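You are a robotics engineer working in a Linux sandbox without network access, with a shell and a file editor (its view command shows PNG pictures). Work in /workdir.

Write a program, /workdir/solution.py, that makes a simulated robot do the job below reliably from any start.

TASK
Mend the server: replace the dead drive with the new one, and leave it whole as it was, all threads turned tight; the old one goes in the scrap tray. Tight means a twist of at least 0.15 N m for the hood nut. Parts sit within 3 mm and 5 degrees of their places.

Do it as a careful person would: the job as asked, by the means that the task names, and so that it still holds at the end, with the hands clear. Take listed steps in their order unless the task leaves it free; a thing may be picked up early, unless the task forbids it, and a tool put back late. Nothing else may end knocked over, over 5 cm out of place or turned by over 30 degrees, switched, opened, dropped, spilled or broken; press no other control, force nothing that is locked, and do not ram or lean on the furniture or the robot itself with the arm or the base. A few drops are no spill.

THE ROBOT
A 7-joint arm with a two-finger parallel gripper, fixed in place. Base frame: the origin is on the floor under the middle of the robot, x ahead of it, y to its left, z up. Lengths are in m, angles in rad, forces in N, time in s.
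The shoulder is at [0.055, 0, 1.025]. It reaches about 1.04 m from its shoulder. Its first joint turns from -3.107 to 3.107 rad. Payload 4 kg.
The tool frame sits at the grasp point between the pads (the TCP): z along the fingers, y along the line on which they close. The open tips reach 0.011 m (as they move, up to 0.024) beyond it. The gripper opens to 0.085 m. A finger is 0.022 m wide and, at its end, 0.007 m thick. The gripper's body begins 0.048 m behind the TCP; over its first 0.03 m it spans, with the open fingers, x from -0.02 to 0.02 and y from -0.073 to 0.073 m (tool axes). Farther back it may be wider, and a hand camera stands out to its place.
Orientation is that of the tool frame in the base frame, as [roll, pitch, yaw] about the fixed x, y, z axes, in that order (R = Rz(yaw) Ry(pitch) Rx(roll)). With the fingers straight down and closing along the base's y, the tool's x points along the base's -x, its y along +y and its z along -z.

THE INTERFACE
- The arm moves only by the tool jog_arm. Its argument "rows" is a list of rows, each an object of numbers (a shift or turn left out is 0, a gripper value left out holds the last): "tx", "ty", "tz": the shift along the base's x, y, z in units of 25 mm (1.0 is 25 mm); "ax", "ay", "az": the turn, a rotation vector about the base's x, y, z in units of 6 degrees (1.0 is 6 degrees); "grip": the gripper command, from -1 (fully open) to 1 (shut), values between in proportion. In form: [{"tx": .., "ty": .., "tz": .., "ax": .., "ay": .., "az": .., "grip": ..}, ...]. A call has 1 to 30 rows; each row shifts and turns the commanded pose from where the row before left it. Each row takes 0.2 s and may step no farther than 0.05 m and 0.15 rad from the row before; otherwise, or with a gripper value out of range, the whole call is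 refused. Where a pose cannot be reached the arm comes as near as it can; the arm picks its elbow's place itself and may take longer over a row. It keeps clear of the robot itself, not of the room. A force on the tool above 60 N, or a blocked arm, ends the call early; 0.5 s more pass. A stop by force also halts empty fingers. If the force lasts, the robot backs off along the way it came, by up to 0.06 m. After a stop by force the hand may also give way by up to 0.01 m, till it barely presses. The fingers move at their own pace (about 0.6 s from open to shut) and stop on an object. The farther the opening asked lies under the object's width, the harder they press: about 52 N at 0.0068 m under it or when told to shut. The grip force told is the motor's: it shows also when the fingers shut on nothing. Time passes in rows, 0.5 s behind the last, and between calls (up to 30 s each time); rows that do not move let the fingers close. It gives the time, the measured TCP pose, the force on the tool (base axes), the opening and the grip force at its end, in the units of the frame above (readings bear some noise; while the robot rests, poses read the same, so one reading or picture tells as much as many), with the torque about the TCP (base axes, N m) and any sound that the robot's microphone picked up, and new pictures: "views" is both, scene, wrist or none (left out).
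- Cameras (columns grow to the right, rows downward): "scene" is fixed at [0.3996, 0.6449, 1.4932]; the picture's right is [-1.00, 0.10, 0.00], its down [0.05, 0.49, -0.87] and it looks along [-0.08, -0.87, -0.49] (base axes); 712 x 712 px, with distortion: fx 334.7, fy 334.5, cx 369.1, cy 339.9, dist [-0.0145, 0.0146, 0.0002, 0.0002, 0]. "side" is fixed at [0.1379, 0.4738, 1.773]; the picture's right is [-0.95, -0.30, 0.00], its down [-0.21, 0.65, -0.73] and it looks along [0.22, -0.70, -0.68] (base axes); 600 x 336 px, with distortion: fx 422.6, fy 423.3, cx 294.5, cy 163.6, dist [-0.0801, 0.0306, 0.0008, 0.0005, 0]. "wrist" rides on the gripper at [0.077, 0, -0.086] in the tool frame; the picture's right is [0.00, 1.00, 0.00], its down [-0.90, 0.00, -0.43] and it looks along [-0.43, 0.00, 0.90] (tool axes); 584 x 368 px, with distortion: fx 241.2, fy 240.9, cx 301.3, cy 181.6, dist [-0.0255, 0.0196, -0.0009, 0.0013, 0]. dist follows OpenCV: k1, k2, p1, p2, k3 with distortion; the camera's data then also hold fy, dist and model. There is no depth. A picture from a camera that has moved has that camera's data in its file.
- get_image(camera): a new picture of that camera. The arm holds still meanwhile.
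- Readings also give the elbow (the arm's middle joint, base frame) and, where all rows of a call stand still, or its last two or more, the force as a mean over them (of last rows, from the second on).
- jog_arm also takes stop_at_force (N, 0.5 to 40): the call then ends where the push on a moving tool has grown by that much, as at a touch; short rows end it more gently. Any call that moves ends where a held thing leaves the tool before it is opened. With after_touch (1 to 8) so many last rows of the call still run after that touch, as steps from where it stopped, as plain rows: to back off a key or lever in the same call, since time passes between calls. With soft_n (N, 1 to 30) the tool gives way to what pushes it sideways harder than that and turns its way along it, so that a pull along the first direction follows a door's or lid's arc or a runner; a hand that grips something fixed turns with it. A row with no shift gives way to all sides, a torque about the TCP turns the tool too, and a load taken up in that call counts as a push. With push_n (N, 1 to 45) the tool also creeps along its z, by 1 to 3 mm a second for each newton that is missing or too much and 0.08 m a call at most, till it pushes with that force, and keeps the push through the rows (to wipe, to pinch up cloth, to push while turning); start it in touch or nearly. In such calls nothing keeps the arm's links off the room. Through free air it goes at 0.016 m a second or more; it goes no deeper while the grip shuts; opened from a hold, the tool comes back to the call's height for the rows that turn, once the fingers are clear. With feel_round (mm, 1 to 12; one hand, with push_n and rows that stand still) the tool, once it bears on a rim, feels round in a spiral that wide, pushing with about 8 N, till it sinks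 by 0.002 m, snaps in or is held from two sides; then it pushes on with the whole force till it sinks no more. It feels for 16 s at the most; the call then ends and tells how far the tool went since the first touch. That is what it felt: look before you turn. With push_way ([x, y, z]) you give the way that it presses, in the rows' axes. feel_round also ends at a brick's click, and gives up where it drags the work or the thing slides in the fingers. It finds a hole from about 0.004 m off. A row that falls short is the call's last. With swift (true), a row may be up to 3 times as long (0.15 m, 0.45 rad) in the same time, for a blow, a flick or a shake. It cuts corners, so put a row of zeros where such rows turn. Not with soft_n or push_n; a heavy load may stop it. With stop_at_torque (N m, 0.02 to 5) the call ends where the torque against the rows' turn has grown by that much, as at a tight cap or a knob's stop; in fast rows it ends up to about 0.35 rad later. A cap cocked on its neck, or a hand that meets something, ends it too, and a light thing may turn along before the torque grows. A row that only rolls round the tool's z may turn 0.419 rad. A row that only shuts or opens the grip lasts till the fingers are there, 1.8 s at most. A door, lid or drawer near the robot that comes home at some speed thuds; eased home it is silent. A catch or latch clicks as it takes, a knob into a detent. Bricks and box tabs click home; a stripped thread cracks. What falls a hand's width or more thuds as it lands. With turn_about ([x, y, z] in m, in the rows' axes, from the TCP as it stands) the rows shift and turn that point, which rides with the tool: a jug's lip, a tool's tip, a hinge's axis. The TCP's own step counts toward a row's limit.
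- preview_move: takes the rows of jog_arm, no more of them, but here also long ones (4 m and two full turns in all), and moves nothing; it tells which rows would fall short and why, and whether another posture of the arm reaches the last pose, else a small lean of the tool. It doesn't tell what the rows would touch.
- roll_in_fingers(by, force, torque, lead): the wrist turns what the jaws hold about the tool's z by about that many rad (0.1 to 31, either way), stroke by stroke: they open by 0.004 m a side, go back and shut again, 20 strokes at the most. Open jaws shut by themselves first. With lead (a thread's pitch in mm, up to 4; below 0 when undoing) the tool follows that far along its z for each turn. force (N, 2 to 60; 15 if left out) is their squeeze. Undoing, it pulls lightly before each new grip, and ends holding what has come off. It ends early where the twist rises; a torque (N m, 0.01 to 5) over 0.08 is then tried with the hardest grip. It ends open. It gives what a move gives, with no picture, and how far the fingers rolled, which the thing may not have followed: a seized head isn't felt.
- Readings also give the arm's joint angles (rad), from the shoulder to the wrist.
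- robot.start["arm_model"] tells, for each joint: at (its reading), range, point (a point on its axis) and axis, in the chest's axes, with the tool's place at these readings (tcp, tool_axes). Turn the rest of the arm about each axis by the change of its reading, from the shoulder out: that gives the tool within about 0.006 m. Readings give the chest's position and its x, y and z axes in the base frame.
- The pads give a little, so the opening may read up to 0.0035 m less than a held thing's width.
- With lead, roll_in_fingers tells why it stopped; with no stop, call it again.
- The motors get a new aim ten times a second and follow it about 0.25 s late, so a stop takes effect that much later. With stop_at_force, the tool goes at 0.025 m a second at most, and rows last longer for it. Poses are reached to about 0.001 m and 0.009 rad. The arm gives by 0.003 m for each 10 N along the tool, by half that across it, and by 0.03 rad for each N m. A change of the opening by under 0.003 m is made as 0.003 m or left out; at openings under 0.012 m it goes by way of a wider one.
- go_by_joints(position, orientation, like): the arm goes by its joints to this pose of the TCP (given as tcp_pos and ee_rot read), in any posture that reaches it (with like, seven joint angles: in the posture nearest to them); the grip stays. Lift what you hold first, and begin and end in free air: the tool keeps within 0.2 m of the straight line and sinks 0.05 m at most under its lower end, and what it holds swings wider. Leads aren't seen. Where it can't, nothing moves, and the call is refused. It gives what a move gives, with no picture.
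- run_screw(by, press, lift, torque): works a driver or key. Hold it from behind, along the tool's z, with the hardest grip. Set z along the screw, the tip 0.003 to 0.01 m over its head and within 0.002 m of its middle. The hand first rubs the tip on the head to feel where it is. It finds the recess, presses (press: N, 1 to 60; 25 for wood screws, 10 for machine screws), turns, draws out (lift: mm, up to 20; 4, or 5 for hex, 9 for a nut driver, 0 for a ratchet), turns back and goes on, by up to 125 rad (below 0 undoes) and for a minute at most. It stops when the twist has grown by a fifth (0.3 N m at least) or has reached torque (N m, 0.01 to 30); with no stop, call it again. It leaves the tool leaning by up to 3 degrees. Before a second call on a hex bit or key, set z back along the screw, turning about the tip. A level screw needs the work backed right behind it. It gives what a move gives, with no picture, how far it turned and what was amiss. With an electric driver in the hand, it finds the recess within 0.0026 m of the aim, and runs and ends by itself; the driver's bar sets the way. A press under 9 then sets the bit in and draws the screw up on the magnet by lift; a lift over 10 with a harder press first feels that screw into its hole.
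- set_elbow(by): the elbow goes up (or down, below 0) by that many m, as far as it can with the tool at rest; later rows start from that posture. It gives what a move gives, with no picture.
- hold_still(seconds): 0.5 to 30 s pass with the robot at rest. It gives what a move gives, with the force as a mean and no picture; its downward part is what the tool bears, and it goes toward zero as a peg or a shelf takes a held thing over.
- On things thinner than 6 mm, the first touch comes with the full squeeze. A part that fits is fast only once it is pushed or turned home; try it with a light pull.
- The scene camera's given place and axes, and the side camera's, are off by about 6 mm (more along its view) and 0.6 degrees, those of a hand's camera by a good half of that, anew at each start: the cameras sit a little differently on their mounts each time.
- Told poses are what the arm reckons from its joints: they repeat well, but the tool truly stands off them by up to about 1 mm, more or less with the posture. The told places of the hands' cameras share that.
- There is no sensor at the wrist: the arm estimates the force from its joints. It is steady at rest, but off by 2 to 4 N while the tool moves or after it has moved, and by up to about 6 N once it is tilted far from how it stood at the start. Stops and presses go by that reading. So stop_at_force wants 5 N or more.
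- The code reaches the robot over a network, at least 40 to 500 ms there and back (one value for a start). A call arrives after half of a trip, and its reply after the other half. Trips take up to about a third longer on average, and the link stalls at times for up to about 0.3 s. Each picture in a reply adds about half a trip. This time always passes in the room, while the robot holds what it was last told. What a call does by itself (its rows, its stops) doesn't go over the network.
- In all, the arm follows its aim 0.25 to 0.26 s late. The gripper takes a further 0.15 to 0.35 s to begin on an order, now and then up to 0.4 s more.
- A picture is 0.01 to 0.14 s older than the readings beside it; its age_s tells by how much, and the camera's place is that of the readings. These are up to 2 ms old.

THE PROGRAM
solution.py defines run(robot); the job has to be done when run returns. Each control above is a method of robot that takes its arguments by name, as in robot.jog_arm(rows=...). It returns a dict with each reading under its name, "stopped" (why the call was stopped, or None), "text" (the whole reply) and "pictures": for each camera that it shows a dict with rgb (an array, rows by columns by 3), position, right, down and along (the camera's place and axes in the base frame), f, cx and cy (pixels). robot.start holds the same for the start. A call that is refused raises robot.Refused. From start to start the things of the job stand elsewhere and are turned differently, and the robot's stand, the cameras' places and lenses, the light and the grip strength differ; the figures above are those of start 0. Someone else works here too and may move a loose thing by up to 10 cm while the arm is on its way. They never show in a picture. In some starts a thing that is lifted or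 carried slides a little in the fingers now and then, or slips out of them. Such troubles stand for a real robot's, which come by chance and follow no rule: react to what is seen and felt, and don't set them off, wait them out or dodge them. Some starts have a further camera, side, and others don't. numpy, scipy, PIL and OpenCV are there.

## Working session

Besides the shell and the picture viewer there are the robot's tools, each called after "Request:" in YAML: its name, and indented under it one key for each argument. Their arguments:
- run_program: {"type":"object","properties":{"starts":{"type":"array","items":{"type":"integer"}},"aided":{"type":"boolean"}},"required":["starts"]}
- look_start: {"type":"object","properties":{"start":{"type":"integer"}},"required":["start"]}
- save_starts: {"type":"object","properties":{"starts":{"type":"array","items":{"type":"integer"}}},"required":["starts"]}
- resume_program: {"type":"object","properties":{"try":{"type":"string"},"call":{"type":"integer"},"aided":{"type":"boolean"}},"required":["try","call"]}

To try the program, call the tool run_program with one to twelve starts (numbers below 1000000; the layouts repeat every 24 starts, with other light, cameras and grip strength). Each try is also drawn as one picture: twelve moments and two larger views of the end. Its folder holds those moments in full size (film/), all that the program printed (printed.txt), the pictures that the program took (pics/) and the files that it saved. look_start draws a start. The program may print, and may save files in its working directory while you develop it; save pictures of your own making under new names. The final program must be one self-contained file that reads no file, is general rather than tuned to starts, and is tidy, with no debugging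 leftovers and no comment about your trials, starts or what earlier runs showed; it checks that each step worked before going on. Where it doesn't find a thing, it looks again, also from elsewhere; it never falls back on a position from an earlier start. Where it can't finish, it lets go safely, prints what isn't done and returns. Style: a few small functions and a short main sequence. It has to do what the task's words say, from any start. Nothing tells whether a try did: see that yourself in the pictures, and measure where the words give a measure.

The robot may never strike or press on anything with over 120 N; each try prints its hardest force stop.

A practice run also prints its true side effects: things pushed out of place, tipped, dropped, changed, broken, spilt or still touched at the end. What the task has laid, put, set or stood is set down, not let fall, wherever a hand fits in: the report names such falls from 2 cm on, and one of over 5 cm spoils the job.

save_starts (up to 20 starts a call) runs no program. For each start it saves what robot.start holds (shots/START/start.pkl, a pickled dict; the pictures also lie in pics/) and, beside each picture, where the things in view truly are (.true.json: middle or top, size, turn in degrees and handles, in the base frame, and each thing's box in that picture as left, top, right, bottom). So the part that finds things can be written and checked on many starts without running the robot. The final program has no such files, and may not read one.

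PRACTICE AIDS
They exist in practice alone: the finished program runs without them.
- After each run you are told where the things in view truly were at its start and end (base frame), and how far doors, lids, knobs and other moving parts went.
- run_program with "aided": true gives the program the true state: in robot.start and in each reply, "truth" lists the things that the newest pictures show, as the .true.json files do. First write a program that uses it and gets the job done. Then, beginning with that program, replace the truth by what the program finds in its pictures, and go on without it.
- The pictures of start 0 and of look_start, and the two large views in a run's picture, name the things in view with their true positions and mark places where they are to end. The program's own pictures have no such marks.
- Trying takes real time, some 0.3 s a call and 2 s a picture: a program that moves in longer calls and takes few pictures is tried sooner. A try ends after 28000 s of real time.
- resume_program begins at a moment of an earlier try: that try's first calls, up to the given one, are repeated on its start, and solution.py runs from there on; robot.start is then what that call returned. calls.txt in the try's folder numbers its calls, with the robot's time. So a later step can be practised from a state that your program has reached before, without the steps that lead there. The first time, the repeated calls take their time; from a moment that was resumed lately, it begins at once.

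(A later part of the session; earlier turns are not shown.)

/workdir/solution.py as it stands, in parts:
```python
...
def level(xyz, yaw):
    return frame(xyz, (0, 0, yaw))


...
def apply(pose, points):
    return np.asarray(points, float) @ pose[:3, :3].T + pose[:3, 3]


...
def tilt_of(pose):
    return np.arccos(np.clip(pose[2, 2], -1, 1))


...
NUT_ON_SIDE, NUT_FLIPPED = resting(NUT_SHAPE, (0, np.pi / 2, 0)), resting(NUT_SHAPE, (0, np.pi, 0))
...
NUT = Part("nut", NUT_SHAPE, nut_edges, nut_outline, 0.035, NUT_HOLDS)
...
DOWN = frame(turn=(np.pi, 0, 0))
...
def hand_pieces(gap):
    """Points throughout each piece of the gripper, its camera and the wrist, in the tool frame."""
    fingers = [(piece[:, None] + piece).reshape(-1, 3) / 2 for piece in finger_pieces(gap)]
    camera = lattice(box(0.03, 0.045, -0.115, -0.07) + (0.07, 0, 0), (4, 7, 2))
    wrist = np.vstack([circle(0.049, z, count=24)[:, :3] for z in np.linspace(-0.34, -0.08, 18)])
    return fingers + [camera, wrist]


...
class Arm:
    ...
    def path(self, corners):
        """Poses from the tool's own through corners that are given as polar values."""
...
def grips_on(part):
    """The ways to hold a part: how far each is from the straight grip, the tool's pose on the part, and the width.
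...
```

```bash
cd /workdir && cat dev/parts.py
```

```text
# ---------------------------------------------------------------- the parts
# Each part's frame lies in the middle of its foot. The server's x runs along the row of bays.

CASE_HEIGHT, HOOD_HEIGHT, POST_TOP = 0.083, 0.049, 0.129
HANDLE_LENGTH, HANDLE_WIDTH, HANDLE_HEIGHT = 0.044, 0.014, 0.018
HOOD_TOP = CASE_HEIGHT + HOOD_HEIGHT
STUDS = (-0.064, 0.064)
BAYS, BAY_FLOOR = (-0.036, -0.012, 0.012, 0.036), 0.012
NUT_RADIUS, NUT_HEIGHT, COLLAR_HEIGHT, NUT_PITCH = 0.0107, 0.013, 0.0035, 0.8
DRIVE_THICKNESS, DRIVE_WIDTH, DRIVE_BODY, DRIVE_HEIGHT = 0.015, 0.072, 0.1, 0.115
TRAY_FLOOR, TRAY_HEIGHT = 0.004, 0.034

SERVER_SHAPE = box(0.08, 0.05, 0, HOOD_TOP)
HOOD_BOX, HOOD_WALL = box(0.08, 0.05, 0, HOOD_HEIGHT), 0.002
HANDLE_SHAPE = box(HANDLE_LENGTH / 2, HANDLE_WIDTH / 2, HOOD_HEIGHT, HOOD_HEIGHT + HANDLE_HEIGHT)
HOOD_SHAPE = np.vstack([HOOD_BOX, HANDLE_SHAPE])
DRIVE_SHAPE, DRIVE_NECK = box(0.008, 0.037, 0, DRIVE_HEIGHT), np.array([0, 0, 0.07])
TRAY_SHAPE = box(0.085, 0.075, 0, TRAY_HEIGHT)

# A nut is a knurled wheel on a narrower collar.
NUT_RIMS = [circle(NUT_RADIUS, z, count=48) for z in (COLLAR_HEIGHT, NUT_HEIGHT - 0.0004)]
NUT_WHEEL, NUT_COLLAR = np.vstack(NUT_RIMS)[:, :3], np.vstack([circle(0.0074, z) for z in (0, COLLAR_HEIGHT)])[:, :3]
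NUT_SHAPE = np.vstack([NUT_WHEEL, NUT_COLLAR])
NUT_ON_SIDE, NUT_FLIPPED = resting(NUT_SHAPE, (0, np.pi / 2, 0)), resting(NUT_SHAPE, (0, np.pi, 0))

# The flat faces of a drive: those of its coloured body and tab, and those of its bare disk and its labels.
DRIVE_BLOCK = box(0.0075, 0.036, 0, DRIVE_BODY)
DRIVE_COLOURED = np.vstack([sides(DRIVE_BLOCK), sides(box(0.006, 0.018, DRIVE_BODY, DRIVE_HEIGHT))[:5]])
DRIVE_PLAIN = np.vstack([sides(box(0.0075, 0.033, 0, 0.067))[[0, 1, 5]], sides(box(0.0075, 0.025, 0.0755, 0.092))[:2],
                         sides(box(0.0075, 0.027, 0.011, 0.062))[:2], sides(box(0.0041, 0.0155, 0, DRIVE_HEIGHT))[4:5]])


def server_edges(eye):
    return rectangle(0.08, 0.05, HOOD_TOP)


def hood_edges(eye):
    return rectangle(0.08, 0.05, HOOD_HEIGHT)


def hood_faces(eye):
    """The hood's faces that are turned most toward `eye`. Those seen at a slant only mirror the bench."""
    cosines = facing(sides(HOOD_BOX), eye)
    return sides(HOOD_BOX)[cosines >= min(0.35, cosines.max())]


def hood_outline(eye):
    return np.vstack(borders(hood_faces(eye), 0.004))


def case_edges(eye):
    """The labels on the drives' tabs, the two posts and the rim."""
    return np.vstack([rectangle(0.0041, 0.0155, BAY_FLOOR + DRIVE_HEIGHT, x, 0.002) for x in BAYS]
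                     + [circle(0.0057, POST_TOP, x, 24) for x in STUDS]
                     + [rectangle(0.0765, 0.0465, CASE_HEIGHT, step=0.005)])


def nut_outline(eye):
    """The wheel's outline, and what stands out from it of the collar's."""
    wheel, collar = (silhouette(shape, eye, 0.0013) for shape in (NUT_WHEEL, NUT_COLLAR))
    rays = collar[:, :3] - eye
    on_wheel = eye[:2] + rays[:, :2] * (COLLAR_HEIGHT - eye[2]) / rays[:, 2:]
    return np.vstack([wheel, collar[np.linalg.norm(on_wheel, axis=1) > NUT_RADIUS]])


def nut_edges(eye):
    """The wheel's upper rim, and what shows of the lower."""
    lower, upper = NUT_RIMS
    return np.vstack([upper, lower[lower[:, :2] @ eye[:2] > NUT_RADIUS ** 2]])


def drive_edges(eye):
    return np.vstack(borders(DRIVE_PLAIN[facing(DRIVE_PLAIN, eye) > 0.25], 0.002) + [silhouette(DRIVE_BLOCK, eye, 0.004)])


def paint_hood(view, pose):
    return view.covered(apply(pose, np.vstack(hood_faces(view.eye_in(pose))))) & view.clear


def paint_drive(view, pose):
    """The mask that a drive's colour makes in a picture."""
    mask, eye = np.zeros_like(view.clear), view.eye_in(pose)
    for faces, value in ((DRIVE_COLOURED, 1), (DRIVE_PLAIN, 0)):
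        for pixels in view.project(apply(pose, faces))[facing(faces, eye) > 0]:
            cv2.fillConvexPoly(mask, np.int32(pixels * 16), value, shift=4)
    return mask & view.clear


# A place where the fingers, closing along the y of `site`, can take a piece of a part. They may lean by `lean` at most.
# necks: how far up the site's z they take it when they come straight down that axis, and when they lean.
Hold = namedtuple("Hold", "site piece width necks lean")
QUARTERS = [frame(turn=(0, 0, turn)) for turn in ROUND[::3]]
NUT_HOLDS = [Hold(frame(turn=(0, 0, turn)), NUT_SHAPE, 2 * NUT_RADIUS, (0.0067, 0.0067), 4) for turn in ROUND]
NUT_HOLDS += [Hold(frame((0, 0, NUT_HEIGHT / 2), (turn, 0, 0)), NUT_SHAPE, NUT_HEIGHT, (0, 0), 4) for turn in ROUND[3::6]]
DRIVE_HOLDS = [Hold(site, DRIVE_SHAPE, width, (0.083, 0.064), 4)
               for site, width in zip(QUARTERS, [DRIVE_WIDTH, DRIVE_THICKNESS] * 2)]
HOOD_HOLDS = [Hold(site, HANDLE_SHAPE, width, (0.056, 0.056), 1)
              for site, width in zip(QUARTERS, [HANDLE_WIDTH, HANDLE_LENGTH] * 2)]
HOOD_HOLDS += [Hold(frame((end, 0, 0), (np.pi, 0, 0)) @ site, HOOD_BOX, HOOD_WALL, (-0.01, -0.01), 0.9)
               for end in (-0.079, 0.079) for site in QUARTERS[1::2]]

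# edges: those that show best when a part stands upright; outline: when it doesn't. room: its margin on the bench.
Part = namedtuple("Part", "name shape edges outline room holds paint", defaults=[None] * 5)
SERVER = Part("server", SERVER_SHAPE, server_edges, server_edges, 0.012)
CASE = Part("open case", SERVER_SHAPE, case_edges)
HOOD = Part("hood", HOOD_SHAPE, hood_edges, hood_outline, 0.03, HOOD_HOLDS, paint_hood)
NUT = Part("nut", NUT_SHAPE, nut_edges, nut_outline, 0.035, NUT_HOLDS)
DEAD_DRIVE = Part("dead drive", DRIVE_SHAPE, drive_edges, drive_edges, 0.04, DRIVE_HOLDS, paint_drive)
NEW_DRIVE = DEAD_DRIVE._replace(name="new drive")
TRAY, HOLDER = Part("scrap tray", TRAY_SHAPE), Part("drive holder", box(0.045, 0.06, 0, 0.02))

# The boxes that the hand has to keep out of.
SOLIDS = {CASE.name: [box(0.08, 0.05, 0, CASE_HEIGHT), box(0.044, 0.036, 0, BAY_FLOOR + DRIVE_HEIGHT),
                      *(box(0.005, 0.005, 0, HOOD_TOP + 0.01) + (x, 0, 0) for x in STUDS)],
          HOOD.name: [HOOD_BOX, HANDLE_SHAPE],
          TRAY.name: walls(0.085, 0.075, TRAY_HEIGHT),
          HOLDER.name: [box(0.012, 0.04, 0, 0.02), *walls(0.045, 0.06, 0.008)],
          NEW_DRIVE.name: [DRIVE_SHAPE]}


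def edges_at(part, pose):
    return part.edges if tilt_of(pose) < 0.12 else part.outline


def is_orange(view):
    return (view.tint[..., 0] < -0.3) & (view.tint[..., 1] > 0.3) & (view.smooth[..., 0] > 90)


def is_red(view):
    return (view.tint[..., 0] < -0.4) & (view.tint[..., 1] < 0.25) & (view.smooth[..., 0] > 50)


def is_blue(view):
    return (view.tint[..., 1] < -0.3) & (view.smooth[..., 2] > 50)


def is_green(view, bench_tint):
    tint = view.tint - bench_tint
    return ndimage.binary_opening((tint[..., 0] > 0.05) & (tint[..., 1] > 0.075), np.ones((2, 2)))


def is_bench(view, bench_tint):
    return np.linalg.norm(cv2.blur(view.tint, (3, 3)) - bench_tint, axis=2) < 0.08


def is_metal(view, metal_tint):
    grey = np.linalg.norm(cv2.blur(view.tint, (3, 3)) - metal_tint, axis=2) < 0.07
    bright = view.grey > 0.45 * np.median(view.grey)
    return ndimage.binary_opening(ndimage.binary_fill_holes(grey & bright & (view.clear > 0)), np.ones((9, 9)))


def crop_to_bench(view, bench_tint):
    """Leave out of a picture what is seen against the floor."""
    for patch in blobs(is_bench(view, bench_tint), 1, 40)[:1]:
        view.clear &= cv2.fillConvexPoly(np.zeros_like(view.clear), cv2.convexHull(np.int32(patch)), 1)
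    return view


def tint_round(view, pose, radii):
    """The commonest tint on rings round a pose."""
    tints = view.read(view.tint, apply(pose, np.vstack([circle(radius, 0, count=100)[:, :3] for radius in radii])))
    if not len(tints):
        return np.zeros(2)
    alike = np.linalg.norm(tints[:, None] - tints, axis=2) < 0.04
    return tints[alike[alike.sum(axis=1).argmax()]].mean(axis=0)


def spot_hoods(view, z, z_spread=0.0):
    """Hoods with their foot near height z: a dark handle amid the right outline."""
    for patch in dark_patches(view, z + HOOD_HEIGHT, 0.04):
        handle, length, width = footprint(view, patch, z + HOOD_HEIGHT + 0.7 * HANDLE_HEIGHT)
        if 0.03 < length < 0.065 and 0.008 < width < 0.032:
            guess = level((*handle[:2, 3], z), yaw_of(handle))
            pose, share = fit_edges([view], hood_edges, guess, (0.01, 0.01, z_spread, 0, 0, 0.2))
            if apart(pose, guess) < 0.012:
                yield pose, share


def handle_contrast(views, hood):
    """How a hood's handle stands out from what shows at both its ends. A hidden one is given the benefit of doubt."""
    def colours(*places):
        points = apply(hood, [(x, 0, HOOD_HEIGHT + 0.7 * HANDLE_HEIGHT) for x in places])
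        logs = np.log(np.vstack([view.read(view.smooth, points) for view in views]) + 8)
        return 4 * logs - 3.4 * logs.mean(axis=1, keepdims=True)

    samples = colours(-0.012, 0, 0.012), colours(-0.032, -0.04), colours(0.032, 0.04)
    if hood[2, 2] < -0.5 or not all(map(len, samples)):
        return 0.1
    handle, left, right = (np.median(sample, axis=0) for sample in samples)
    return np.linalg.norm([handle - left, handle - right], axis=1).min() - 0.4 * np.linalg.norm(left - right)


def fit_drive(views, rough, overlap):
    drive, _ = fit_edges(views, drive_edges, rough, [0.003] * 3 + [0.05] * 3, (4, 3, 2, 2))
    upright = level(apply(drive, DRIVE_NECK) - DRIVE_NECK, yaw_of(drive))
    return upright if tilt_of(drive) < 0.1 else drive, overlap


def fit_fallen_hood(views, rough, overlap):
    """Fit a hood's box, which may be rolled against `rough`; then tell its top by the dark handle."""
    def rolled(pose, angle):
        return pose @ frame((0, 0, HOOD_HEIGHT / 2), (angle, 0, 0)) @ frame((0, 0, -HOOD_HEIGHT / 2))

    def fitted(guess):
        for reaches in ((16, 12, 8), (8, 5, 3, 2)):
            guess, share = fit_edges(views, hood_outline, guess, [0.01] * 3 + [0.15] * 3, reaches)
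        return guess, share if overlap > 0.6 else 0

    hood, share = best(fitted(shifted(rolled(rough, angle), z=z))
                       for angle in np.linspace(-0.45, 0.45, 7) for z in (-0.015, 0, 0.015))
    return max(hood, rolled(hood, np.pi), key=lambda pose: handle_contrast(views, pose)), share


def spot_servers(view):
    """Hoods at any height that stand out from a coloured ground, as their likenesses on the leaflet don't."""
    for hood, share in chain(*(spot_hoods(view, z, 0.03) for z in np.arange(0.62, 0.95, 0.025))):
        ground = tint_round(view, hood, (0.12, 0.15, 0.2))
        if share > 0.7 and np.linalg.norm(ground - tint_round(view, shifted(hood, z=HOOD_HEIGHT), (0.035,))) > 0.08:
            yield hood, share


def spot_cases(view, z):
    """Open cases that stand at height z, by the blue of the good drives."""
    for patch in blobs(is_blue(view), 60, 4)[:3]:
        bar = footprint(view, patch, z + BAY_FLOOR + DRIVE_BODY)[0]
        guesses = [level((*bar[:2, 3], z), yaw_of(bar) + turn) @ frame((x, 0, 0))
                   for turn in (0, np.pi / 2) for x in np.arange(-0.048, 0.05, 0.006)]
        rough, _ = best(fit_edges([view], case_edges, guess, (0.01, 0.01, 0, 0, 0, 0.2), reaches=(8, 5, 3, 2))
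                        for guess in guesses)
        yield fit_edges([view], case_edges, rough, (0.005, 0.005, 0, 0, 0, 0.1), reaches=(3, 2, 2))


def spot_trays(view, z):
    for patch in blobs(is_orange(view), 400, 2)[:3]:
        rim, *size = footprint(view, patch, z + TRAY_HEIGHT)
        yield shifted(rim, z=-TRAY_HEIGHT), 1 - 8 * np.abs(size - np.ptp(TRAY_SHAPE[:, :2], axis=0)).sum()


def spot_colour(view, mask, z, gap):
    """Patches of a part's colour near height z, in pieces up to `gap` apart, with how much of the part each is."""
    for patch in blobs(mask, 40, view.span(gap, z))[:5]:
        pose, length, _ = footprint(view, patch, z)
        if 0.04 < length < 0.3:
            yield pose, len(patch) / view.span(0.025, z) ** 2


def shows_hole(view, place):
    """Whether the middle is dark, as it is in a nut that lies flat at this place."""
    middle, around = (view.sample(view.grey, view.project(apply(place, points))) for points in
                      (lattice(box(0.002, 0.002, NUT_HEIGHT, NUT_HEIGHT), (5, 5, 1)), circle(0.006, NUT_HEIGHT)[:, :3]))
    return middle.min() < 0.8 * np.percentile(around, 25)


def spot_flat_nuts(view, z, where):
    """Nuts that lie flat at height z, at places that `where` allows."""
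    def edges(eye):
        return np.vstack([nut_edges(eye), circle(0.0028, NUT_HEIGHT, count=12)])

    guesses = [frame((x, y, z)) for x, y, _ in rings(view, z + NUT_HEIGHT, NUT_RADIUS)]
    for guess in [guess for guess in guesses[:40] if where(guess)][:6]:
        nut, share = best(fit_edges([view], edges, shifted(guess, x, y), (0.002, 0.002, 0, 0, 0, 0), (3, 2, 2))
                          for x, y in product((0, -0.004, 0.004), repeat=2))
        yield nut, share if shows_hole(view, nut) else 0.6 * share


def spot_fallen_nuts(view, z, where):
    """Nuts that lie on their side at height z, at places that `where` allows."""
    def merit(fit):
        """A nut is greyer than its shadow on the green bench."""
        return fit[1] - 10 * view.tint[view.covered(apply(fit[0], NUT_SHAPE)) > 0, 0].mean()

    for patch in dark_patches(view, z, 0.025, (0.6, 0.7, 0.8)):
        middle, length, width = footprint(view, patch, z + NUT_RADIUS)
        place = frame((*middle[:2, 3], z))
        if 0.016 < length < 0.034 and width > 0.008 and where(place):
            pivots = [shifted(place, x, y) for x, y in ((0, 0), *circle(0.003, 0, count=4)[:, :2])]
            fits = [fit_edges([view], nut_outline, pivot @ frame(turn=(0, 0, turn)) @ NUT_ON_SIDE,
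                              (0.003, 0.003, 0, 0, 0, 0.3), (4, 3, 2, 2), pivot) for pivot in pivots for turn in ROUND]
            nut, share = max(fits, key=merit)
            mask = view.covered(apply(nut, NUT_SHAPE))
            common = mask[patch[:, 1], patch[:, 0]].sum()
            share = (share + common / (mask.sum() + len(patch) - common)) / 2
            yield nut, 0.6 * share if shows_hole(view, place) else share


def spot_nuts(view, z, where):
    return chain(spot_flat_nuts(view, z, where), spot_fallen_nuts(view, z, where))
```

```bash
cd /workdir && cat dev/geo.py dev/view.py; cat dev/x_inj.py; ls runs | tail -5
```

```text
from collections import namedtuple
from contextlib import suppress
from itertools import chain, islice, product

import cv2
import numpy as np
from scipy import ndimage
from scipy.optimize import minimize
from scipy.signal import fftconvolve
from scipy.spatial.transform import Rotation

# ---------------------------------------------------------------- geometry

ROUND = np.arange(12) * np.pi / 6


def frame(xyz=(0, 0, 0), turn=(0, 0, 0)):
    """A 4x4 pose from a place and a rotation vector."""
    pose = np.eye(4)
    pose[:3, :3] = Rotation.from_rotvec(turn).as_matrix()
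    pose[:3, 3] = xyz
    return pose


def level(xyz, yaw):
    return frame(xyz, (0, 0, yaw))


def shifted(pose, x=0.0, y=0.0, z=0.0):
    """The pose moved along the base's axes."""
    return frame((x, y, z)) @ pose


def apply(pose, points):
    return np.asarray(points, float) @ pose[:3, :3].T + pose[:3, 3]


def yaw_of(pose):
    return np.arctan2(pose[1, 0], pose[0, 0])


def turn_of(matrix):
    return Rotation.from_matrix(matrix[:3, :3]).as_rotvec()


def tilt_of(pose):
    return np.arccos(np.clip(pose[2, 2], -1, 1))


def wrap(angle, period=2 * np.pi):
    return (angle + period / 2) % period - period / 2


def apart(a, b):
    """The level distance between two poses."""
    return np.linalg.norm(a[:2, 3] - b[:2, 3])


def box(half_x, half_y, low, high):
    return np.array([(x, y, z) for x in (-half_x, half_x) for y in (-half_y, half_y) for z in (low, high)])


def walls(half_x, half_y, high):
    """The four walls of an open box, as boxes."""
    return ([box(0.003, half_y, 0, high) + (side * (half_x - 0.002), 0, 0) for side in (-1, 1)]
            + [box(half_x, 0.003, 0, high) + (0, side * (half_y - 0.002), 0) for side in (-1, 1)])


def sides(corners):
    """A box's sides toward -x, +x, -y, +y, +z and -z, each with its corners anticlockwise from outside."""
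    return corners[np.array([(0, 1, 3, 2), (4, 6, 7, 5), (0, 4, 5, 1), (2, 3, 7, 6), (1, 5, 7, 3), (0, 2, 6, 4)])]


def facing(panels, eye):
    """How squarely each flat panel faces `eye`: a cosine."""
    normals, rays = np.cross(panels[:, 1] - panels[:, 0], panels[:, 2] - panels[:, 1]), eye - panels.mean(axis=1)
    return (normals * rays).sum(axis=1) / np.linalg.norm(normals, axis=1) / np.linalg.norm(rays, axis=1)


def lattice(shape, counts=(3, 3, 3)):
    """A grid of points through the box round a shape."""
    return np.array(list(product(*map(np.linspace, shape.min(axis=0), shape.max(axis=0), counts))))


def resting(shape, turn):
    """The pose in which a shape that is turned so lies on the ground, round the origin."""
    points = apply(frame(turn=turn), shape)
    middle = (points.min(axis=0) + points.max(axis=0)) / 2
    return frame((-middle[0], -middle[1], -points[:, 2].min()), turn)


def depth_in(shape, pose, points):
    """How deep points lie in the box round a shape; below zero outside it."""
    local = apply(np.linalg.inv(pose), points)
    return np.minimum(local - shape.min(axis=0), shape.max(axis=0) - local).min(axis=-1)


def edge(a, b, step=0.003):
    """Points along a straight edge, each with the edge's direction."""
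    a, b = np.array(a, float), np.array(b, float)
    length = np.linalg.norm(b - a)
    count = max(1, int(length / step))
    shares = 0.05 + 0.9 * (np.arange(count)[:, None] + 0.5) / count
    return np.hstack([a + shares * (b - a), np.tile((b - a) / length, (count, 1))])


def rectangle(half_x, half_y, z, x=0.0, step=0.003):
    corners = [(x + i * half_x, j * half_y, z) for i, j in ((-1, -1), (1, -1), (1, 1), (-1, 1))]
    return np.vstack([edge(corners[i - 1], corners[i], step) for i in range(4)])


def circle(radius, z, x=0.0, count=32):
    angles = np.linspace(0, 2 * np.pi, count, endpoint=False)
    cos, sin = np.cos(angles), np.sin(angles)
    return np.column_stack([x + radius * cos, radius * sin, np.full(count, z), -sin, cos, 0 * cos])


def borders(panels, step):
    return [edge(panel[i - 1], panel[i], step) for panel in panels for i in range(4)]


def silhouette(shape, eye, step):
    """The edges that bound a convex shape as seen from `eye`."""
    rays = (shape - eye) @ np.linalg.svd([shape.mean(axis=0) - eye])[2].T
    hull = shape[cv2.convexHull(np.float32(rays[:, 1:] / rays[:, :1]), returnPoints=False)[:, 0]]
    return np.vstack([edge(hull[i - 1], hull[i], step) for i in range(len(hull))])


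def tip_reach(gap):
    """How far the finger tips stand beyond the TCP at this opening."""
    return 0.024 - 0.057 * (1 - np.sqrt(1 - (gap / 0.114 - 0.1) ** 2))


# ---------------------------------------------------------------- pictures


class View:
    """One picture with its camera. `mount` corrects the camera's told pose, in the camera's axes."""

    def __init__(self, picture, mount=np.eye(4), tool=None, gap=None, held=()):
        self.rgb = picture["rgb"].astype(np.float32)
        self.told = np.eye(4)
        self.told[:3] = np.column_stack([picture[key] for key in ("right", "down", "along", "position")])
        self.mount, self.tool = mount, tool
        self.lens = np.array([[picture["f"], 0, picture["cx"]],
                              [0, picture.get("fy", picture["f"]), picture["cy"]], [0, 0, 1]])
        self.dist = np.array(picture.get("dist", np.zeros(5)), float)
        self.smooth = cv2.GaussianBlur(self.rgb, (0, 0), 0.8)
        self.grey, log = self.smooth.mean(axis=2), np.log(self.smooth + 8)
        self.tint = np.dstack([log[..., 1] - log[..., 0], log[..., 1] - log[..., 2]])
        self.clear = np.ones(self.rgb.shape[:2], np.uint8)
        if tool is not None:
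            for piece in finger_pieces(gap) + list(held):
                self.clear &= 1 - self.covered(apply(tool, piece))

    @property
    def camera(self):
        return self.told @ self.mount

    def project(self, points, mount=None):
        camera = self.camera if mount is None else self.told @ mount
        local = (np.asarray(points) - camera[:3, 3]) @ camera[:3, :3]
        x, y = np.clip(local[..., :2] / np.maximum(local[..., 2:], 1e-3), -3, 3).T
        k1, k2, p1, p2 = self.dist[:4]
        square = np.minimum(x * x + y * y, 3.0)
        scale = 1 + k1 * square + k2 * square ** 2
        u = x * scale + 2 * p1 * x * y + p2 * (square + 2 * x * x)
        v = y * scale + 2 * p2 * x * y + p1 * (square + 2 * y * y)
        return np.stack([u.T, v.T], -1) * self.lens[[0, 1], [0, 1]] + self.lens[:2, 2]

    def eye_in(self, pose):
        return apply(np.linalg.inv(pose), self.camera[:3, 3])

    def span(self, length, z):
        """How many pixels a length covers at height z under the camera."""
        return int(length * self.lens[0, 0] / max(self.camera[2, 3] - z, 0.05))

    def covered(self, shape):
        """The mask that a convex shape covers."""
        outline = cv2.convexHull(self.project(shape).round().astype(np.int32))
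        return cv2.fillConvexPoly(np.zeros_like(self.clear), outline, 1)

    def on_plane(self, pixels, z):
        """Where the pixels' rays meet the level plane at height z."""
        flat = cv2.undistortPoints(np.asarray(pixels, float).reshape(-1, 1, 2), self.lens, self.dist)[:, 0]
        rays = np.column_stack([flat, np.ones(len(flat))]) @ self.camera[:3, :3].T
        eye = self.camera[:3, 3]
        return eye + rays * ((z - eye[2]) / np.minimum(rays[:, 2:], -1e-3))

    def sample(self, image, pixels, order=cv2.INTER_LINEAR):
        """The image's values at an array of pixels; zero outside the picture."""
        grid = pixels.reshape(-1, pixels.shape[-2], 2).astype(np.float32)
        values = cv2.remap(image, grid, None, order, borderMode=cv2.BORDER_CONSTANT)
        return values.reshape(pixels.shape[:-1] + image.shape[2:])

    def sees(self, pixels):
        return self.sample(self.clear, pixels, cv2.INTER_NEAREST) > 0

    def read(self, image, points):
        """The image's values at those of the points that are in sight."""
        pixels = self.project(points)
        return self.sample(np.float32(image), pixels)[self.sees(pixels)]


def finger_pieces(gap):
    """Convex pieces of the gripper, in the tool frame."""
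    tip, pieces = tip_reach(gap), [box(0.017, 0.04, -0.06, -0.047)]
    for side in (-1, 1):
        pad = box(0.0125, 0.006, tip - 0.04, tip + 0.001) + (0, side * (gap / 2 + 0.005), 0)
        joint = box(0.015, 0.016, tip - 0.05, tip - 0.037) + (0, side * (gap / 2 + 0.015), 0)
        knuckle = box(0.015, 0.03, -0.08, -0.06) + (0, side * (0.035 + gap / 8), 0)
        pieces += [pad, np.vstack([joint, knuckle])]
    return pieces


def find_edges(view, model, pose, reach):
    """For the model's points: the picture's edge within `reach` pixels, its normal, and its weight."""
    points = apply(pose, model[:, :3])
    pixels = view.project(points)
    along = view.project(points + 1e-4 * model[:, 3:] @ pose[:3, :3].T) - pixels
    normal = along[:, ::-1] * (1, -1) / (np.linalg.norm(along, axis=1, keepdims=True) + 1e-12)
    steps = np.arange(-reach - 1, reach + 1.01, 0.5)
    line = pixels[:, None] + steps[:, None] * normal[:, None]
    colours = view.sample(view.smooth, line, cv2.INTER_CUBIC)
    slope = np.linalg.norm(colours[:, 2:] - colours[:, :-2], axis=2)
    before, here, after = slope[:, :-2], slope[:, 1:-1], slope[:, 2:]
    peaks = (here >= before) & (here > after) & (here > 4)
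    merit = peaks * np.sqrt(here) * np.exp(-(steps[2:-2] / reach) ** 2)
    at = np.arange(len(model)), merit.argmax(axis=1)
    offset = steps[2:-2][at[1]] + 0.25 * (before - after)[at] / np.minimum((before - 2 * here + after)[at], -1e-6)
    visible = view.sees(line[:, [0, len(steps) // 2, -1]]).all(axis=1)
    weight = visible * peaks[at] * np.minimum(here[at] / 15, 1)
    return pixels + (offset * peaks[at])[:, None] * normal, normal, weight, visible


def fit_edges(views, edges, pose, spread, reaches=(8, 5, 3, 2, 2), pivot=None, mount_spread=np.zeros(6)):
    """Lay a part's edges on those in the pictures. `edges` gives those that show from a point in its frame.

    `spread` tells how far the pose may give, as three shifts and three turns in its own axes or those of `pivot`;
    `mount_spread` tells the same of the camera's mount. Gives the pose and the share of edges that agree.
    """
    pivot, mount = pose if pivot is None else pivot, views[0].mount
    start, models = np.linalg.inv(pivot) @ pose, [edges(view.eye_in(pose)) for view in views]
    scale = np.concatenate([spread, mount_spread])
    free, values = np.flatnonzero(scale), np.zeros(12)

    def poses(values):
        change = values * scale
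        return pivot @ frame(change[:3], change[3:6]) @ start, mount @ frame(change[6:9], change[9:])

    def misses(values):
        pose, mount = poses(values)
        return np.concatenate([((view.project(apply(pose, model[:, :3]), mount) - target) * normal).sum(axis=1)
                               for view, model, (target, normal, _, _) in zip(views, models, found)])

    for reach in reaches:
        found = [find_edges(view, model, pose, reach) for view, model in zip(views, models)]
        strength = np.concatenate([each[2] for each in found])
        miss = misses(values)
        slopes = np.column_stack([(misses(values + 0.01 * np.eye(12)[i]) - miss) / 0.01 for i in free])
        step = np.zeros(len(free))
        for width in (1.0, 0.6, 0.4, 0.3, 0.25, 0.25):
            weight = strength / (1 + ((miss + slopes @ step) / (width * reach)) ** 2) ** 2
            step = -np.linalg.solve(slopes.T @ (weight[:, None] * slopes) + np.eye(len(free)),
                                    slopes.T @ (weight * miss) + values[free])
        values[free] += step
        pose, fitted = poses(values)
        for view in views:
            view.mount = fitted
    visible = np.concatenate([each[3] for each in found])
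    agreeing = (np.abs(misses(values)) < 1.0) & (strength > 0)
    ways = np.abs(np.vstack(models)[:, 3:]).argmax(axis=1)
    shares = [agreeing[ways == way].sum() / max(visible[ways == way].sum(), 0.3 * (ways == way).sum())
              for way in range(3) if (ways == way).mean() > 0.2]
    return pose, min(shares)


def blobs(mask, least=12, gap=0):
    """The pixels of each patch of a mask, largest first; pieces up to `gap` pixels apart count as one."""
    labels = ndimage.label(ndimage.maximum_filter(mask, gap + 1))[0] * mask
    patches = [np.argwhere(labels[part] == i + 1)[:, ::-1] + (part[1].start, part[0].start)
               for i, part in enumerate(ndimage.find_objects(labels))]
    return sorted((patch for patch in patches if len(patch) >= least), key=len, reverse=True)


def dark_patches(view, z, width, shares=(0.55, 0.75)):
    """Patches darker than their surroundings, up to `width` wide at height z."""
    size = view.span(width, z) | 1
    around = cv2.morphologyEx(view.grey, cv2.MORPH_CLOSE, cv2.getStructuringElement(cv2.MORPH_ELLIPSE, (size, size)))
    return [patch for share in shares for patch in blobs((view.grey < share * around) & (view.clear > 0))]


def rings(view, z, radius, cell=0.0015):
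    """The middles of level circles of this radius at height z, the clearest first."""
    x, y = np.mgrid[-0.4:0.4:cell, -0.4:0.4:cell]
    points = view.on_plane([view.lens[:2, 2]], z)[0] + np.dstack([x, y, 0 * x])
    pixels = view.project(points)
    along_x, along_y = np.gradient(np.log(view.sample(view.smooth, pixels) + 8), axis=(0, 1))
    slopes = ((along_x + 1j * along_y) ** 2).sum(axis=2) * view.sees(pixels)
    spokes = np.add.outer(np.arange(-10, 11), 1j * np.arange(-10, 11))
    ring = np.exp(-(np.abs(spokes) - radius / cell) ** 2 - 2j * np.angle(spokes))
    score = fftconvolve(slopes / (np.abs(slopes) + 0.002), ring / np.abs(ring).sum(), "same").real
    peaks = (score == ndimage.maximum_filter(score, 9)) & (score > 0.5)
    return points[peaks][np.argsort(-score[peaks])]


def footprint(view, patch, z):
    """The pose, length and width of the rectangle round a patch that lies at height z."""
    middle, (a, b), degrees = cv2.minAreaRect(view.on_plane(patch, z)[:, :2].astype(np.float32))
    return level((*middle, z), np.radians(degrees + 90 * (b > a))), max(a, b), min(a, b)


def crossing(views, masks):
    """The point where the rays through the middles of masks come nearest to each other."""
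    across, eyes = [], [view.camera[:3, 3] for view in views]
    for view, mask, eye in zip(views, masks, eyes):
        moments = cv2.moments(mask, True)
        middle = np.array([moments["m10"], moments["m01"]]) / max(moments["m00"], 1)
        ray = view.on_plane([middle], eye[2] - 1)[0] - eye
        across.append(np.eye(3) - np.outer(ray, ray) / (ray @ ray))
    return np.linalg.lstsq(sum(across), sum(each @ eye for each, eye in zip(across, eyes)), rcond=None)[0]


def match_masks(views, masks, paint, middle):
    """The pose, however turned, in which a part's painted picture covers the masks best, and how well it does."""
    def overlap(pose):
        pairs = [(paint(view, pose), mask) for view, mask in zip(views, masks)]
        return sum(cv2.countNonZero(a & b) for a, b in pairs) / sum(cv2.countNonZero(a | b) + 1 for a, b in pairs)

    def centred(tilt, yaw, spin):
        pose = level(target, yaw) @ frame(turn=(0, tilt, 0)) @ level(-middle, spin)
        return shifted(pose, *(target - crossing(views, [paint(view, pose) for view in views])))

    def refined(start, size):
        def posed(values):
            return start @ frame(middle + values[:3] / 25, values[3:]) @ frame(-middle)

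        fit = minimize(lambda values: -overlap(posed(values)), np.zeros(6), method="Nelder-Mead",
                       options={"initial_simplex": size * np.eye(7, 6, -1), "xatol": 0.005, "fatol": 0.002})
        return posed(fit.x), -fit.fun

    target, step = crossing(views, masks), np.pi / 6
    starts = [centred(tilt, yaw, spin) for tilt in np.arange(7) * step for spin in np.arange(6) * step
              for yaw in np.arange(0, 2 * np.pi, step / max(np.sin(tilt), 0.01))]
    pose, _ = best(refined(start, 0.2) for start in sorted(starts, key=overlap)[-8:])
    return refined(pose, 0.08)


def best(fits):
    return max(fits, key=lambda fit: fit[1], default=(None, 0))


def MAIN(robot):
    rng = np.random.default_rng(int(abs(robot.start["tcp_pos"][0]) * 1e4) + SEED)
    SLIPS[("nut", int(rng.integers(1, 5)))] = rng.uniform(0.04, 0.25)
    if rng.random() < 0.5:
        SLIPS[("dead drive", 1)] = rng.uniform(0.04, 0.33)
    else:
        SLIPS[("new drive", 1)] = rng.uniform(0.04, 0.33)
    if rng.random() < 0.4:
        SLIPS[("hood", int(rng.integers(1, 3)))] = rng.uniform(0.06, 0.25)
    _run(robot)


SEED = 1
031_start41
032_start26
032_start28
032_start32
032_start41
```

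Request:
run_program:
  starts: [26,28,32,41]
  aided: true

```text
start 26: the program ran to its end; ended at 750 s after 318 calls; force stops 0; side effects: none; picture: runs/033_start26/film.png
truly, at the start (base frame, m): server case middle [0.459, -0.485, 0.811], turned -136.0 degrees; server hood middle [0.459, -0.485, 0.856], turned -136.0 degrees; new drive middle [0.247, -0.601, 0.801], turned -135.0 degrees; hood nut middle [0.505, -0.44, 0.878], turned -136.0 degrees; hood nut middle [0.414, -0.53, 0.878], turned -136.0 degrees; scrap tray top [0.573, -0.29, 0.744], turned -135.0 degrees; scrap tray middle [0.573, -0.29, 0.757], turned -135.0 degrees
truly, at the end (base frame, m): server case middle [0.459, -0.485, 0.811], turned -136.0 degrees; server hood middle [0.459, -0.485, 0.856], turned -136.0 degrees; new drive middle [0.247, -0.601, 0.801], turned -135.0 degrees; hood nut middle [0.294, -0.406, 0.751], turned -46.0 degrees; hood nut middle [0.414, -0.53, 0.878], turned -135.0 degrees; scrap tray top [0.573, -0.29, 0.744], turned -135.0 degrees; spare drive tray middle [0.247, -0.601, 0.752], turned -135.0 degrees; scrap tray middle [0.573, -0.29, 0.757], turned -135.0 degrees; server leaflet middle [0.541, -0.686, 0.873], turned -137.0 degrees
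#172 try_best: the hand has no way there
#220 try_best: the hand has no way there
#269 try_best: the hand has no way there
#317 try_best: the hand has no way there
failure

start 28: the program ran to its end; ended at 889 s after 364 calls; force stops 0; side effects: none; picture: runs/033_start28/film.png
truly, at the start (base frame, m): server case middle [0.2, -0.618, 0.811], turned -168.0 degrees; server hood middle [0.2, -0.618, 0.856], turned -168.0 degrees; new drive middle [-0.05, -0.55, 0.801], turned 180.0 degrees; hood nut middle [0.262, -0.605, 0.878], turned -168.0 degrees; hood nut middle [0.137, -0.632, 0.878], turned -168.0 degrees; scrap tray top [0.4, -0.56, 0.744], turned 180.0 degrees; scrap tray middle [0.4, -0.56, 0.757], turned 180.0 degrees; spare drive tray middle [-0.05, -0.55, 0.752], turned 180.0 degrees
truly, at the end (base frame, m): server case middle [0.2, -0.618, 0.811], turned -168.0 degrees; server hood middle [0.2, -0.618, 0.856], turned -168.0 degrees; new drive middle [-0.05, -0.55, 0.801], turned 180.0 degrees; hood nut middle [0.064, -0.425, 0.751], turned -77.0 degrees; hood nut middle [0.137, -0.632, 0.878], turned -168.0 degrees; scrap tray top [0.4, -0.56, 0.744], turned 180.0 degrees; spare drive tray middle [-0.05, -0.55, 0.752], turned 180.0 degrees; scrap tray middle [0.4, -0.56, 0.757], turned 180.0 degrees
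#173 try_best: the hand has no way there
#234 try_best: the hand has no way there
#303 try_best: the hand has no way there
#363 try_best: the hand has no way there
failure

start 32: the program ran to its end; ended at 805 s after 349 calls; force stops 0; side effects: none; picture: runs/033_start32/film.png
truly, at the start (base frame, m): server case middle [0.246, -0.562, 0.811], turned 164.0 degrees; server hood middle [0.246, -0.562, 0.856], turned 164.0 degrees; new drive middle [0.0, -0.5, 0.801], turned 180.0 degrees; hood nut middle [0.307, -0.579, 0.878], turned 164.0 degrees; hood nut middle [0.184, -0.545, 0.878], turned 164.0 degrees; scrap tray top [0.45, -0.51, 0.744], turned 180.0 degrees; scrap tray middle [0.45, -0.51, 0.757], turned 180.0 degrees
truly, at the end (base frame, m): server case middle [0.246, -0.562, 0.811], turned 164.0 degrees; server hood middle [0.246, -0.562, 0.856], turned 164.0 degrees; new drive middle [0.0, -0.5, 0.801], turned 180.0 degrees; hood nut middle [0.163, -0.367, 0.751], turned 103.0 degrees; hood nut middle [0.184, -0.545, 0.878], turned 164.0 degrees; scrap tray top [0.45, -0.51, 0.744], turned 180.0 degrees; spare drive tray middle [0.0, -0.5, 0.752], turned 180.0 degrees; scrap tray middle [0.45, -0.51, 0.757], turned 180.0 degrees
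#171 try_best: the hand has no way there
#226 line_up: the arm can't get to a place
#228 line_up: the arm can't get to a place
#228 try_best: the hand has no way there
#288 try_best: the hand has no way there
#348 try_best: the hand has no way there
failure

start 41: the program ran to its end; ended at 855 s after 351 calls; force stops 0; side effects: none; picture: runs/033_start41/film.png
truly, at the start (base frame, m): server case middle [0.214, -0.568, 0.811], turned 153.0 degrees; server hood middle [0.214, -0.568, 0.856], turned 153.0 degrees; new drive middle [0.0, -0.5, 0.801], turned 180.0 degrees; hood nut middle [0.271, -0.596, 0.878], turned 153.0 degrees; hood nut middle [0.157, -0.539, 0.878], turned 153.0 degrees; scrap tray top [0.45, -0.51, 0.744], turned 180.0 degrees; spare drive tray middle [0.0, -0.5, 0.752], turned 180.0 degrees
truly, at the end (base frame, m): server case middle [0.214, -0.568, 0.811], turned 153.0 degrees; server hood middle [0.214, -0.568, 0.856], turned 153.0 degrees; new drive middle [0.0, -0.5, 0.801], turned 180.0 degrees; hood nut middle [0.159, -0.377, 0.751], turned -57.0 degrees; hood nut middle [0.157, -0.539, 0.878], turned 154.0 degrees; scrap tray top [0.45, -0.51, 0.744], turned 180.0 degrees; spare drive tray middle [0.0, -0.5, 0.752], turned 180.0 degrees; scrap tray middle [0.45, -0.51, 0.757], turned 180.0 degrees
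#171 try_best: the hand has no way there
#220 try_best: the hand has no way there
#277 line_up: the nut is no longer where it was seen
#338 try_best: the hand has no way there
failure
```

```bash
cd /workdir && cat dev/l.sh dev/at.sh; dev/at.sh 033_26 100 175 200 | cut -c1-200 | tail -70
```

```text
#!/bin/bash
# l.sh run_start from_pattern [lines] [cols]
f=/workdir/runs/${1/_/_start}/log.txt
awk -v p="$2" 'index($0,p){on=1} on' $f | sed -E 's/^ +//; s/ M\[[^]]*\]//; s/ q7 [-0-9.]+//; s/stop_at_force/saf/; s/the commanded pose (is now the measured one|now lies.*got)//; s/: the force on the tool changed by as much as was asked//; s/, /,/g' | head -${3:-40} | cut -c1-${4:-200}
#!/bin/bash
# at.sh run_start from to [cols]  : log lines between two call numbers
awk -v a="$2" -v b="$3" '{ if (match($0,/^ *#[0-9]+/)) { n=substr($0,RSTART,RLENGTH); gsub(/[ #]/,"",n); n+=0 } if (n>=a && n<=b) print }' /workdir/runs/${1/_/_start}/log.txt | sed -E 's/^ +//; s/ M\[[^]]*\]//; s/ q7 [-0-9.]+//; s/stop_at_force/saf/; s/the commanded pose (is now the measured one|now lies.*got)//; s/: the force on the tool changed by as much as was asked//; s/, /,/g; s/jog_arm //; s/ camera=wrist//' | cut -c1-${4:-200}
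< find_nut <0.4299,-0.2497,0.7402 y0.0 t0.000>
> try_best ((4.7952,<0.0163,0.0000,0.0249 y0.0 t0.898>,0.0214),(4.7952,<-0.0163,0.0000,0.0249 y0.0 t0.898>,0.0214),(4.7952,<0.0141,0.0081,0.0249 y30.0 t0.898>,0.0214)) _ _
> take nut <0.4299,-0.2497,0.7402 y0.0 t0.000> <-0.0141,-0.0081,0.0249 y30.0 t0.898> 0.0214
#142 t408 grip=0.12  p[0.3944,-0.2255,0.9571] F[3.3,0.3,0.5] gap 0.0376 gf 0.1 
> line_up nut <0.4299,-0.2497,0.7402 y0.0 t0.000> <-0.0141,-0.0081,0.0249 y30.0 t0.898> 0.0350
#144 t414 x25  p[0.3921,-0.2712,0.9292] F[4.5,0.1,0.5] gap 0.0376 gf 0.1 
#145 t420 x29 saf=12 p[0.3922,-0.2709,0.7871] F[3.7,0.1,-0.1] gap 0.0376 gf 0.1 
#146 get_image 
fit (<0.4294,-0.2497,0.7402 y-0.0 t0.000>,0.9394) 
#147 t421 x1  p[0.3913,-0.2718,0.787] F[3.4,0.0,0.6] gap 0.0376 gf 0.0 
< line_up <0.4294,-0.2497,0.7402 y-0.0 t0.000>
#148 t424 x12 saf=8 p[0.4154,-0.2575,0.7652] F[4.7,-0.4,2.2] gap 0.0376 gf 0.1 
#149 t425 grip=1.00  p[0.4153,-0.2576,0.7653] F[4.7,-0.4,2.6] gap 0.0217 gf 47.4 
TRUTH hood nut1 [0.429,-0.249,0.747] y-138.0 t0
#150 t426 hold_still seconds=0.5 p[0.4153,-0.2577,0.7653] F[4.7,-0.2,2.5] gap 0.0217 gf 47.6 
< try_best (4.7952,<-0.0141,-0.0081,0.0249 y30.0 t0.898>,0.0214)
> lift 0.1600
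#151 t433 x30 saf=15 p[0.4152,-0.2587,0.8832] F[4.9,-0.1,0.0] gap 0.0217 gf 47.9 
TRUTH hood nut1 [0.429,-0.25,0.864] y-138.0 t0
#152 t436 x11 saf=15 p[0.415,-0.2583,0.9251] F[4.1,-0.6,0.9] gap 0.0217 gf 47.9 
TRUTH hood nut1 [0.429,-0.25,0.906] y-138.0 t0
> park <0.4299,-0.2497,0.7402 y0.0 t0.000> 0.0800
> free_spot <0.4299,-0.2497,0.7402 y-135.4 t0.000> [(160,3)] 0.0800
< free_spot <0.3600,-0.3250,0.7402 y-135.4 t0.000>
> put_down <0.3600,-0.3250,0.7402 y-135.4 t0.000>
> try_best (<0.3600,-0.3250,0.7402 y-135.4 t0.000>,<0.3527,-0.3266,0.7509 y-75.2 t1.571>,<0.3600,-0.3250,0.7528 y-15.2 t0.004>) _ _
#154 t443 x30  p[0.391,-0.2917,0.9303] F[5.1,-0.7,0.1] gap 0.0217 gf 47.4 
TRUTH hood nut1 [0.402,-0.279,0.912] y-176.0 t50
#155 t449 x30  p[0.3495,-0.3354,0.9307] F[2.3,1.5,2.0] gap 0.0213 gf 48.0 
TRUTH hood nut1 [0.362,-0.322,0.914] y141.0 t90
#156 t452 x9  p[0.3461,-0.3388,0.9309] F[2.5,1.3,-0.1] gap 0.0213 gf 47.9 
TRUTH hood nut1 [0.359,-0.325,0.915] y135.0 t90
#157 t458 x27 saf=12 p[0.3457,-0.3392,0.7954] F[3.7,0.8,2.6] gap 0.0213 gf 48.2 
TRUTH hood nut1 [0.359,-0.326,0.779] y135.0 t90
< try_best <0.3545,-0.3300,0.7509 y-45.2 t1.571>
> check_load
> lower <0.3545,-0.3300,0.7509 y-45.2 t1.571> 0.0200
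#158 t459 x2  p[0.346,-0.3391,0.7869] F[3.2,1.4,2.6] gap 0.0213 gf 48.1 
TRUTH hood nut1 [0.359,-0.326,0.77] y135.0 t90
#159 t462 x17 saf=6 p[0.3456,-0.3388,0.7672] F[2.1,-0.3,3.0] gap 0.0213 gf 48.1 stopped in row 13; 
TRUTH hood nut1 [0.359,-0.325,0.751] y135.0 t90
< lower 0.0001
> let_go
#160 t463 grip=0.12  p[0.3457,-0.3387,0.7672] F[2.5,-0.1,2.5] gap 0.0372 gf 0.0 
TRUTH hood nut1 [0.357,-0.323,0.751] y135.0 t90
#161 t465 x7  p[0.3232,-0.3609,0.8063] F[3.6,0.8,0.9] gap 0.0372 gf 0.0 
> find_nut
> nut_on_hood
#163 t472 x30  p[0.427,-0.4465,0.9562] F[0.7,-1.8,1.3] gap 0.0372 gf 0.1 
#164 t473 x4  p[0.4324,-0.4513,0.9577] F[2.1,-1.1,0.5] gap 0.0372 gf 0.1 
#165 t475 grip=-1.00  p[0.4323,-0.4513,0.9576] F[2.1,-1.2,0.4] gap 0.0851 gf 0.0 
#166 get_image 
best (None,0)
> nut_on_bench 0.0220 0.6500
> find nut _ 0.0220 0.6500
#168 t477 x7  p[0.3261,-0.2978,0.9574] F[1.5,-1.6,1.0] gap 0.0851 gf 0.1 
#169 get_image 
#171 t481 x1  p[0.3322,-0.2869,0.9581] F[2.2,-1.2,0.4] gap 0.0851 gf 0.1 
#172 get_image 
best (<0.3618,-0.3178,0.7509 y-135.4 t1.571>,0.8249)
< find <0.3618,-0.3178,0.7509 y-135.4 t1.571>
< nut_on_bench <0.3618,-0.3178,0.7509 y-135.4 t1.571>
< find_nut <0.3618,-0.3178,0.7509 y-135.4 t1.571>
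> try_best ((9.1416,<-0.0164,-0.0144,0.0065 y-51.4 t1.571>,0.0130),(9.1416,<-0.0171,-0.0123,0.0065 y-60.0 t1.571>,0.0130),(9.1416,<-0.0171,0.0123,0.0065 y-120.0 t1.571>,0.0130)) _ _
! try_best the hand has no way there
> free_hand
> lift 0.1600
#173 t485 x1 saf=15 p[0.3317,-0.2867,0.958] F[2.4,-1.2,0.2] gap 0.0851 gf 0.2 
> map_bench
#175 t487 x9  p[0.3655,-0.3702,1.17] F[2.5,-0.7,-0.4] gap 0.0851 gf 0.1 
```

```bash
cd /workdir && cat dev/util.py | head -60; cat > dev/t67.py <<'EOF'
import sys; sys.path.insert(0,'/workdir')
import numpy as np, solution as S
from solution import *
nut = level((0.3618,-0.3178,0.7402), np.radians(-45)) @ NUT_ON_SIDE
for w in grips_on(NUT):
    t = nut @ w[1]
    if w[2] < 0.02 and tilt_of(t @ DOWN) < 1.0:
        low = min(apply(t, p)[:,2].min() for p in hand_pieces(0.03)) - 0.7402
        print(round(w[0],2), (t[:3,3]-nut[:3,3]).round(4), round(tilt_of(t@DOWN),2), round(low,4))
EOF
python3 dev/t67.py
```

```text
import pickle,sys
exec(open('/workdir/dev/geo.py').read()); exec(open('/workdir/dev/view.py').read())
def toolof(e):
    T=np.eye(4); T[:3,:3]=Rotation.from_euler('xyz',e['ee_rot']).as_matrix(); T[:3,3]=e['tcp_pos']; return T
def load(s):
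    D=pickle.load(open(f'/workdir/data/a_{s}.pkl','rb'))
    V={e['tag']:View(e['pic'],tool=toolof(e),gap=e['gap']) for e in D['log']}
    T={}
    for e in D['log'][::-1]:
        for t in e['truth']:
            if 'centre' in t: T[t['name']]=level(t['centre'][:2]+[t['foot_top_z'][0]],np.radians(t['yaw']))
    return D,V,T
def draw(v,model=None,pose=None,sc=2,mask=True,crop=None):
    im=cv2.resize(v.rgb[:,:,::-1].astype(np.uint8),None,fx=sc,fy=sc,interpolation=cv2.INTER_CUBIC)
    if mask:
        c,_=cv2.findContours(cv2.resize(1-v.clear,None,fx=sc,fy=sc,interpolation=cv2.INTER_NEAREST),0,1); cv2.drawContours(im,c,-1,(0,255,255),1)
    if model is not None:
        P=v.project(apply(pose,model[:,:3]))
        for p in (P+0.5)*sc-0.5: cv2.circle(im,tuple(np.round(p*16).astype(int)),14,(255,0,255),-1,cv2.LINE_AA,4)
    if crop: im=im[crop[1]*sc:crop[3]*sc,crop[0]*sc:crop[2]*sc]
    return im
def grid(T,cols,out='/workdir/pics/a.jpg'):
    h=max(t.shape[0] for t in T); w=max(t.shape[1] for t in T)
    T=[np.pad(t,((0,h-t.shape[0]),(0,w-t.shape[1]),(0,0))) for t in T]
    while len(T)%cols: T.append(T[0]*0)
    cv2.imwrite(out,np.vstack([np.hstack(T[i:i+cols]) for i in range(0,len(T),cols)]),[1,92])
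np.set_printoptions(suppress=True,linewidth=170)
import json,glob
def camtool():
    e=pickle.load(open('/workdir/data/a_4.pkl','rb'))['log']
    M=[np.linalg.inv(toolof(x))@View(x['pic']).told for x in e]
    return np.mean(M,0)
CT=camtool()
def fromfile(f,gap=0.085,mount=np.eye(4)):
    j=json.load(open(f.replace('.png','.json'))); j['rgb']=cv2.imread(f)[:,:,::-1]
    v=View(j); return View(j,mount,v.told@np.linalg.inv(CT),gap)
def rect(v,pose,xs,ys,res=0.00025,axes=(0,1),w=0.0):
    X,Y=np.meshgrid(np.arange(xs[0],xs[1],res),np.arange(ys[1],ys[0],-res))
    P=np.full(X.shape+(3,),w); P[...,axes[0]]=X; P[...,axes[1]]=Y
    im=v.sample(v.rgb,v.project(apply(pose,P)),cv2.INTER_CUBIC)
    im=np.clip(255*(np.clip(im,0,255)/255)**0.7,0,255)[:,:,::-1].astype(np.uint8).copy()
    for x in np.arange(np.ceil(xs[0]*100),xs[1]*100):
        u=int(round((x/100-xs[0])/res)); im[::4,min(u,im.shape[1]-1)]=(0,255,255); cv2.putText(im,str(int(x*10)),(u+1,10),0,0.35,(0,255,255))
    for y in np.arange(np.ceil(ys[0]*100),ys[1]*100):
        u=int(round((ys[1]-y/100)/res)); im[min(u,im.shape[0]-1),::4]=(0,255,255); cv2.putText(im,str(int(y*10)),(0,u-1),0,0.35,(0,255,255))
    return im
exec(open('/workdir/dev/parts.py').read())
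import re
_R={}
def rec(run):
    if run not in _R: _R[run]=pickle.load(open(f"/workdir/runs/{run.replace('_','_start')}/rec.pkl",'rb'))
    return _R[run]
def mount_of(run):
    m=[l for l in open(f"/workdir/runs/{run.replace('_','_start')}/log.txt") if ' fit (' in l and l.rstrip().endswith(']')]
    if not m: return np.eye(4)
    v=eval(m[-1][m[-1].rindex('['):]); return frame(v[:3],v[3:])
def recview(run,n,held=(),mount=None):
    R=rec(run); p=dict(R[n][2]['pictures']['wrist']); p['rgb']=cv2.imdecode(p['rgb'],1)
    e=next(x[2] for x in R[n::-1] if 'tcp_pos' in x[2])
    return View(p,mount_of(run) if mount is None else mount,toolof(e),e['finger_gap'],held)
9.14 [-0.0073 -0.0165  0.0134] 0.97 -0.0191
9.14 [-0.0066 -0.0158  0.0152] 0.82 0.0002
9.14 [-0.0056 -0.0148  0.0164] 0.67 0.0004
9.14 [-0.0041 -0.0133  0.0171] 0.52 0.0005
9.14 [-0.0023 -0.0115  0.0172] 0.37 0.0008
9.14 [-0.0003 -0.0094  0.018 ] 0.22 0.0023
9.14 [ 0.0021 -0.0071  0.0184] 0.07 0.004
9.14 [ 0.0071 -0.0021  0.0184] 0.07 0.004
9.14 [0.0094 0.0003 0.018 ] 0.22 0.0023
9.14 [0.0115 0.0023 0.0172] 0.37 0.0008
9.14 [0.0133 0.0041 0.0171] 0.52 0.0005
9.14 [0.0148 0.0056 0.0164] 0.67 0.0004
9.14 [0.0158 0.0066 0.0152] 0.82 0.0002
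9.14 [0.0165 0.0073 0.0134] 0.97 0.0001
```

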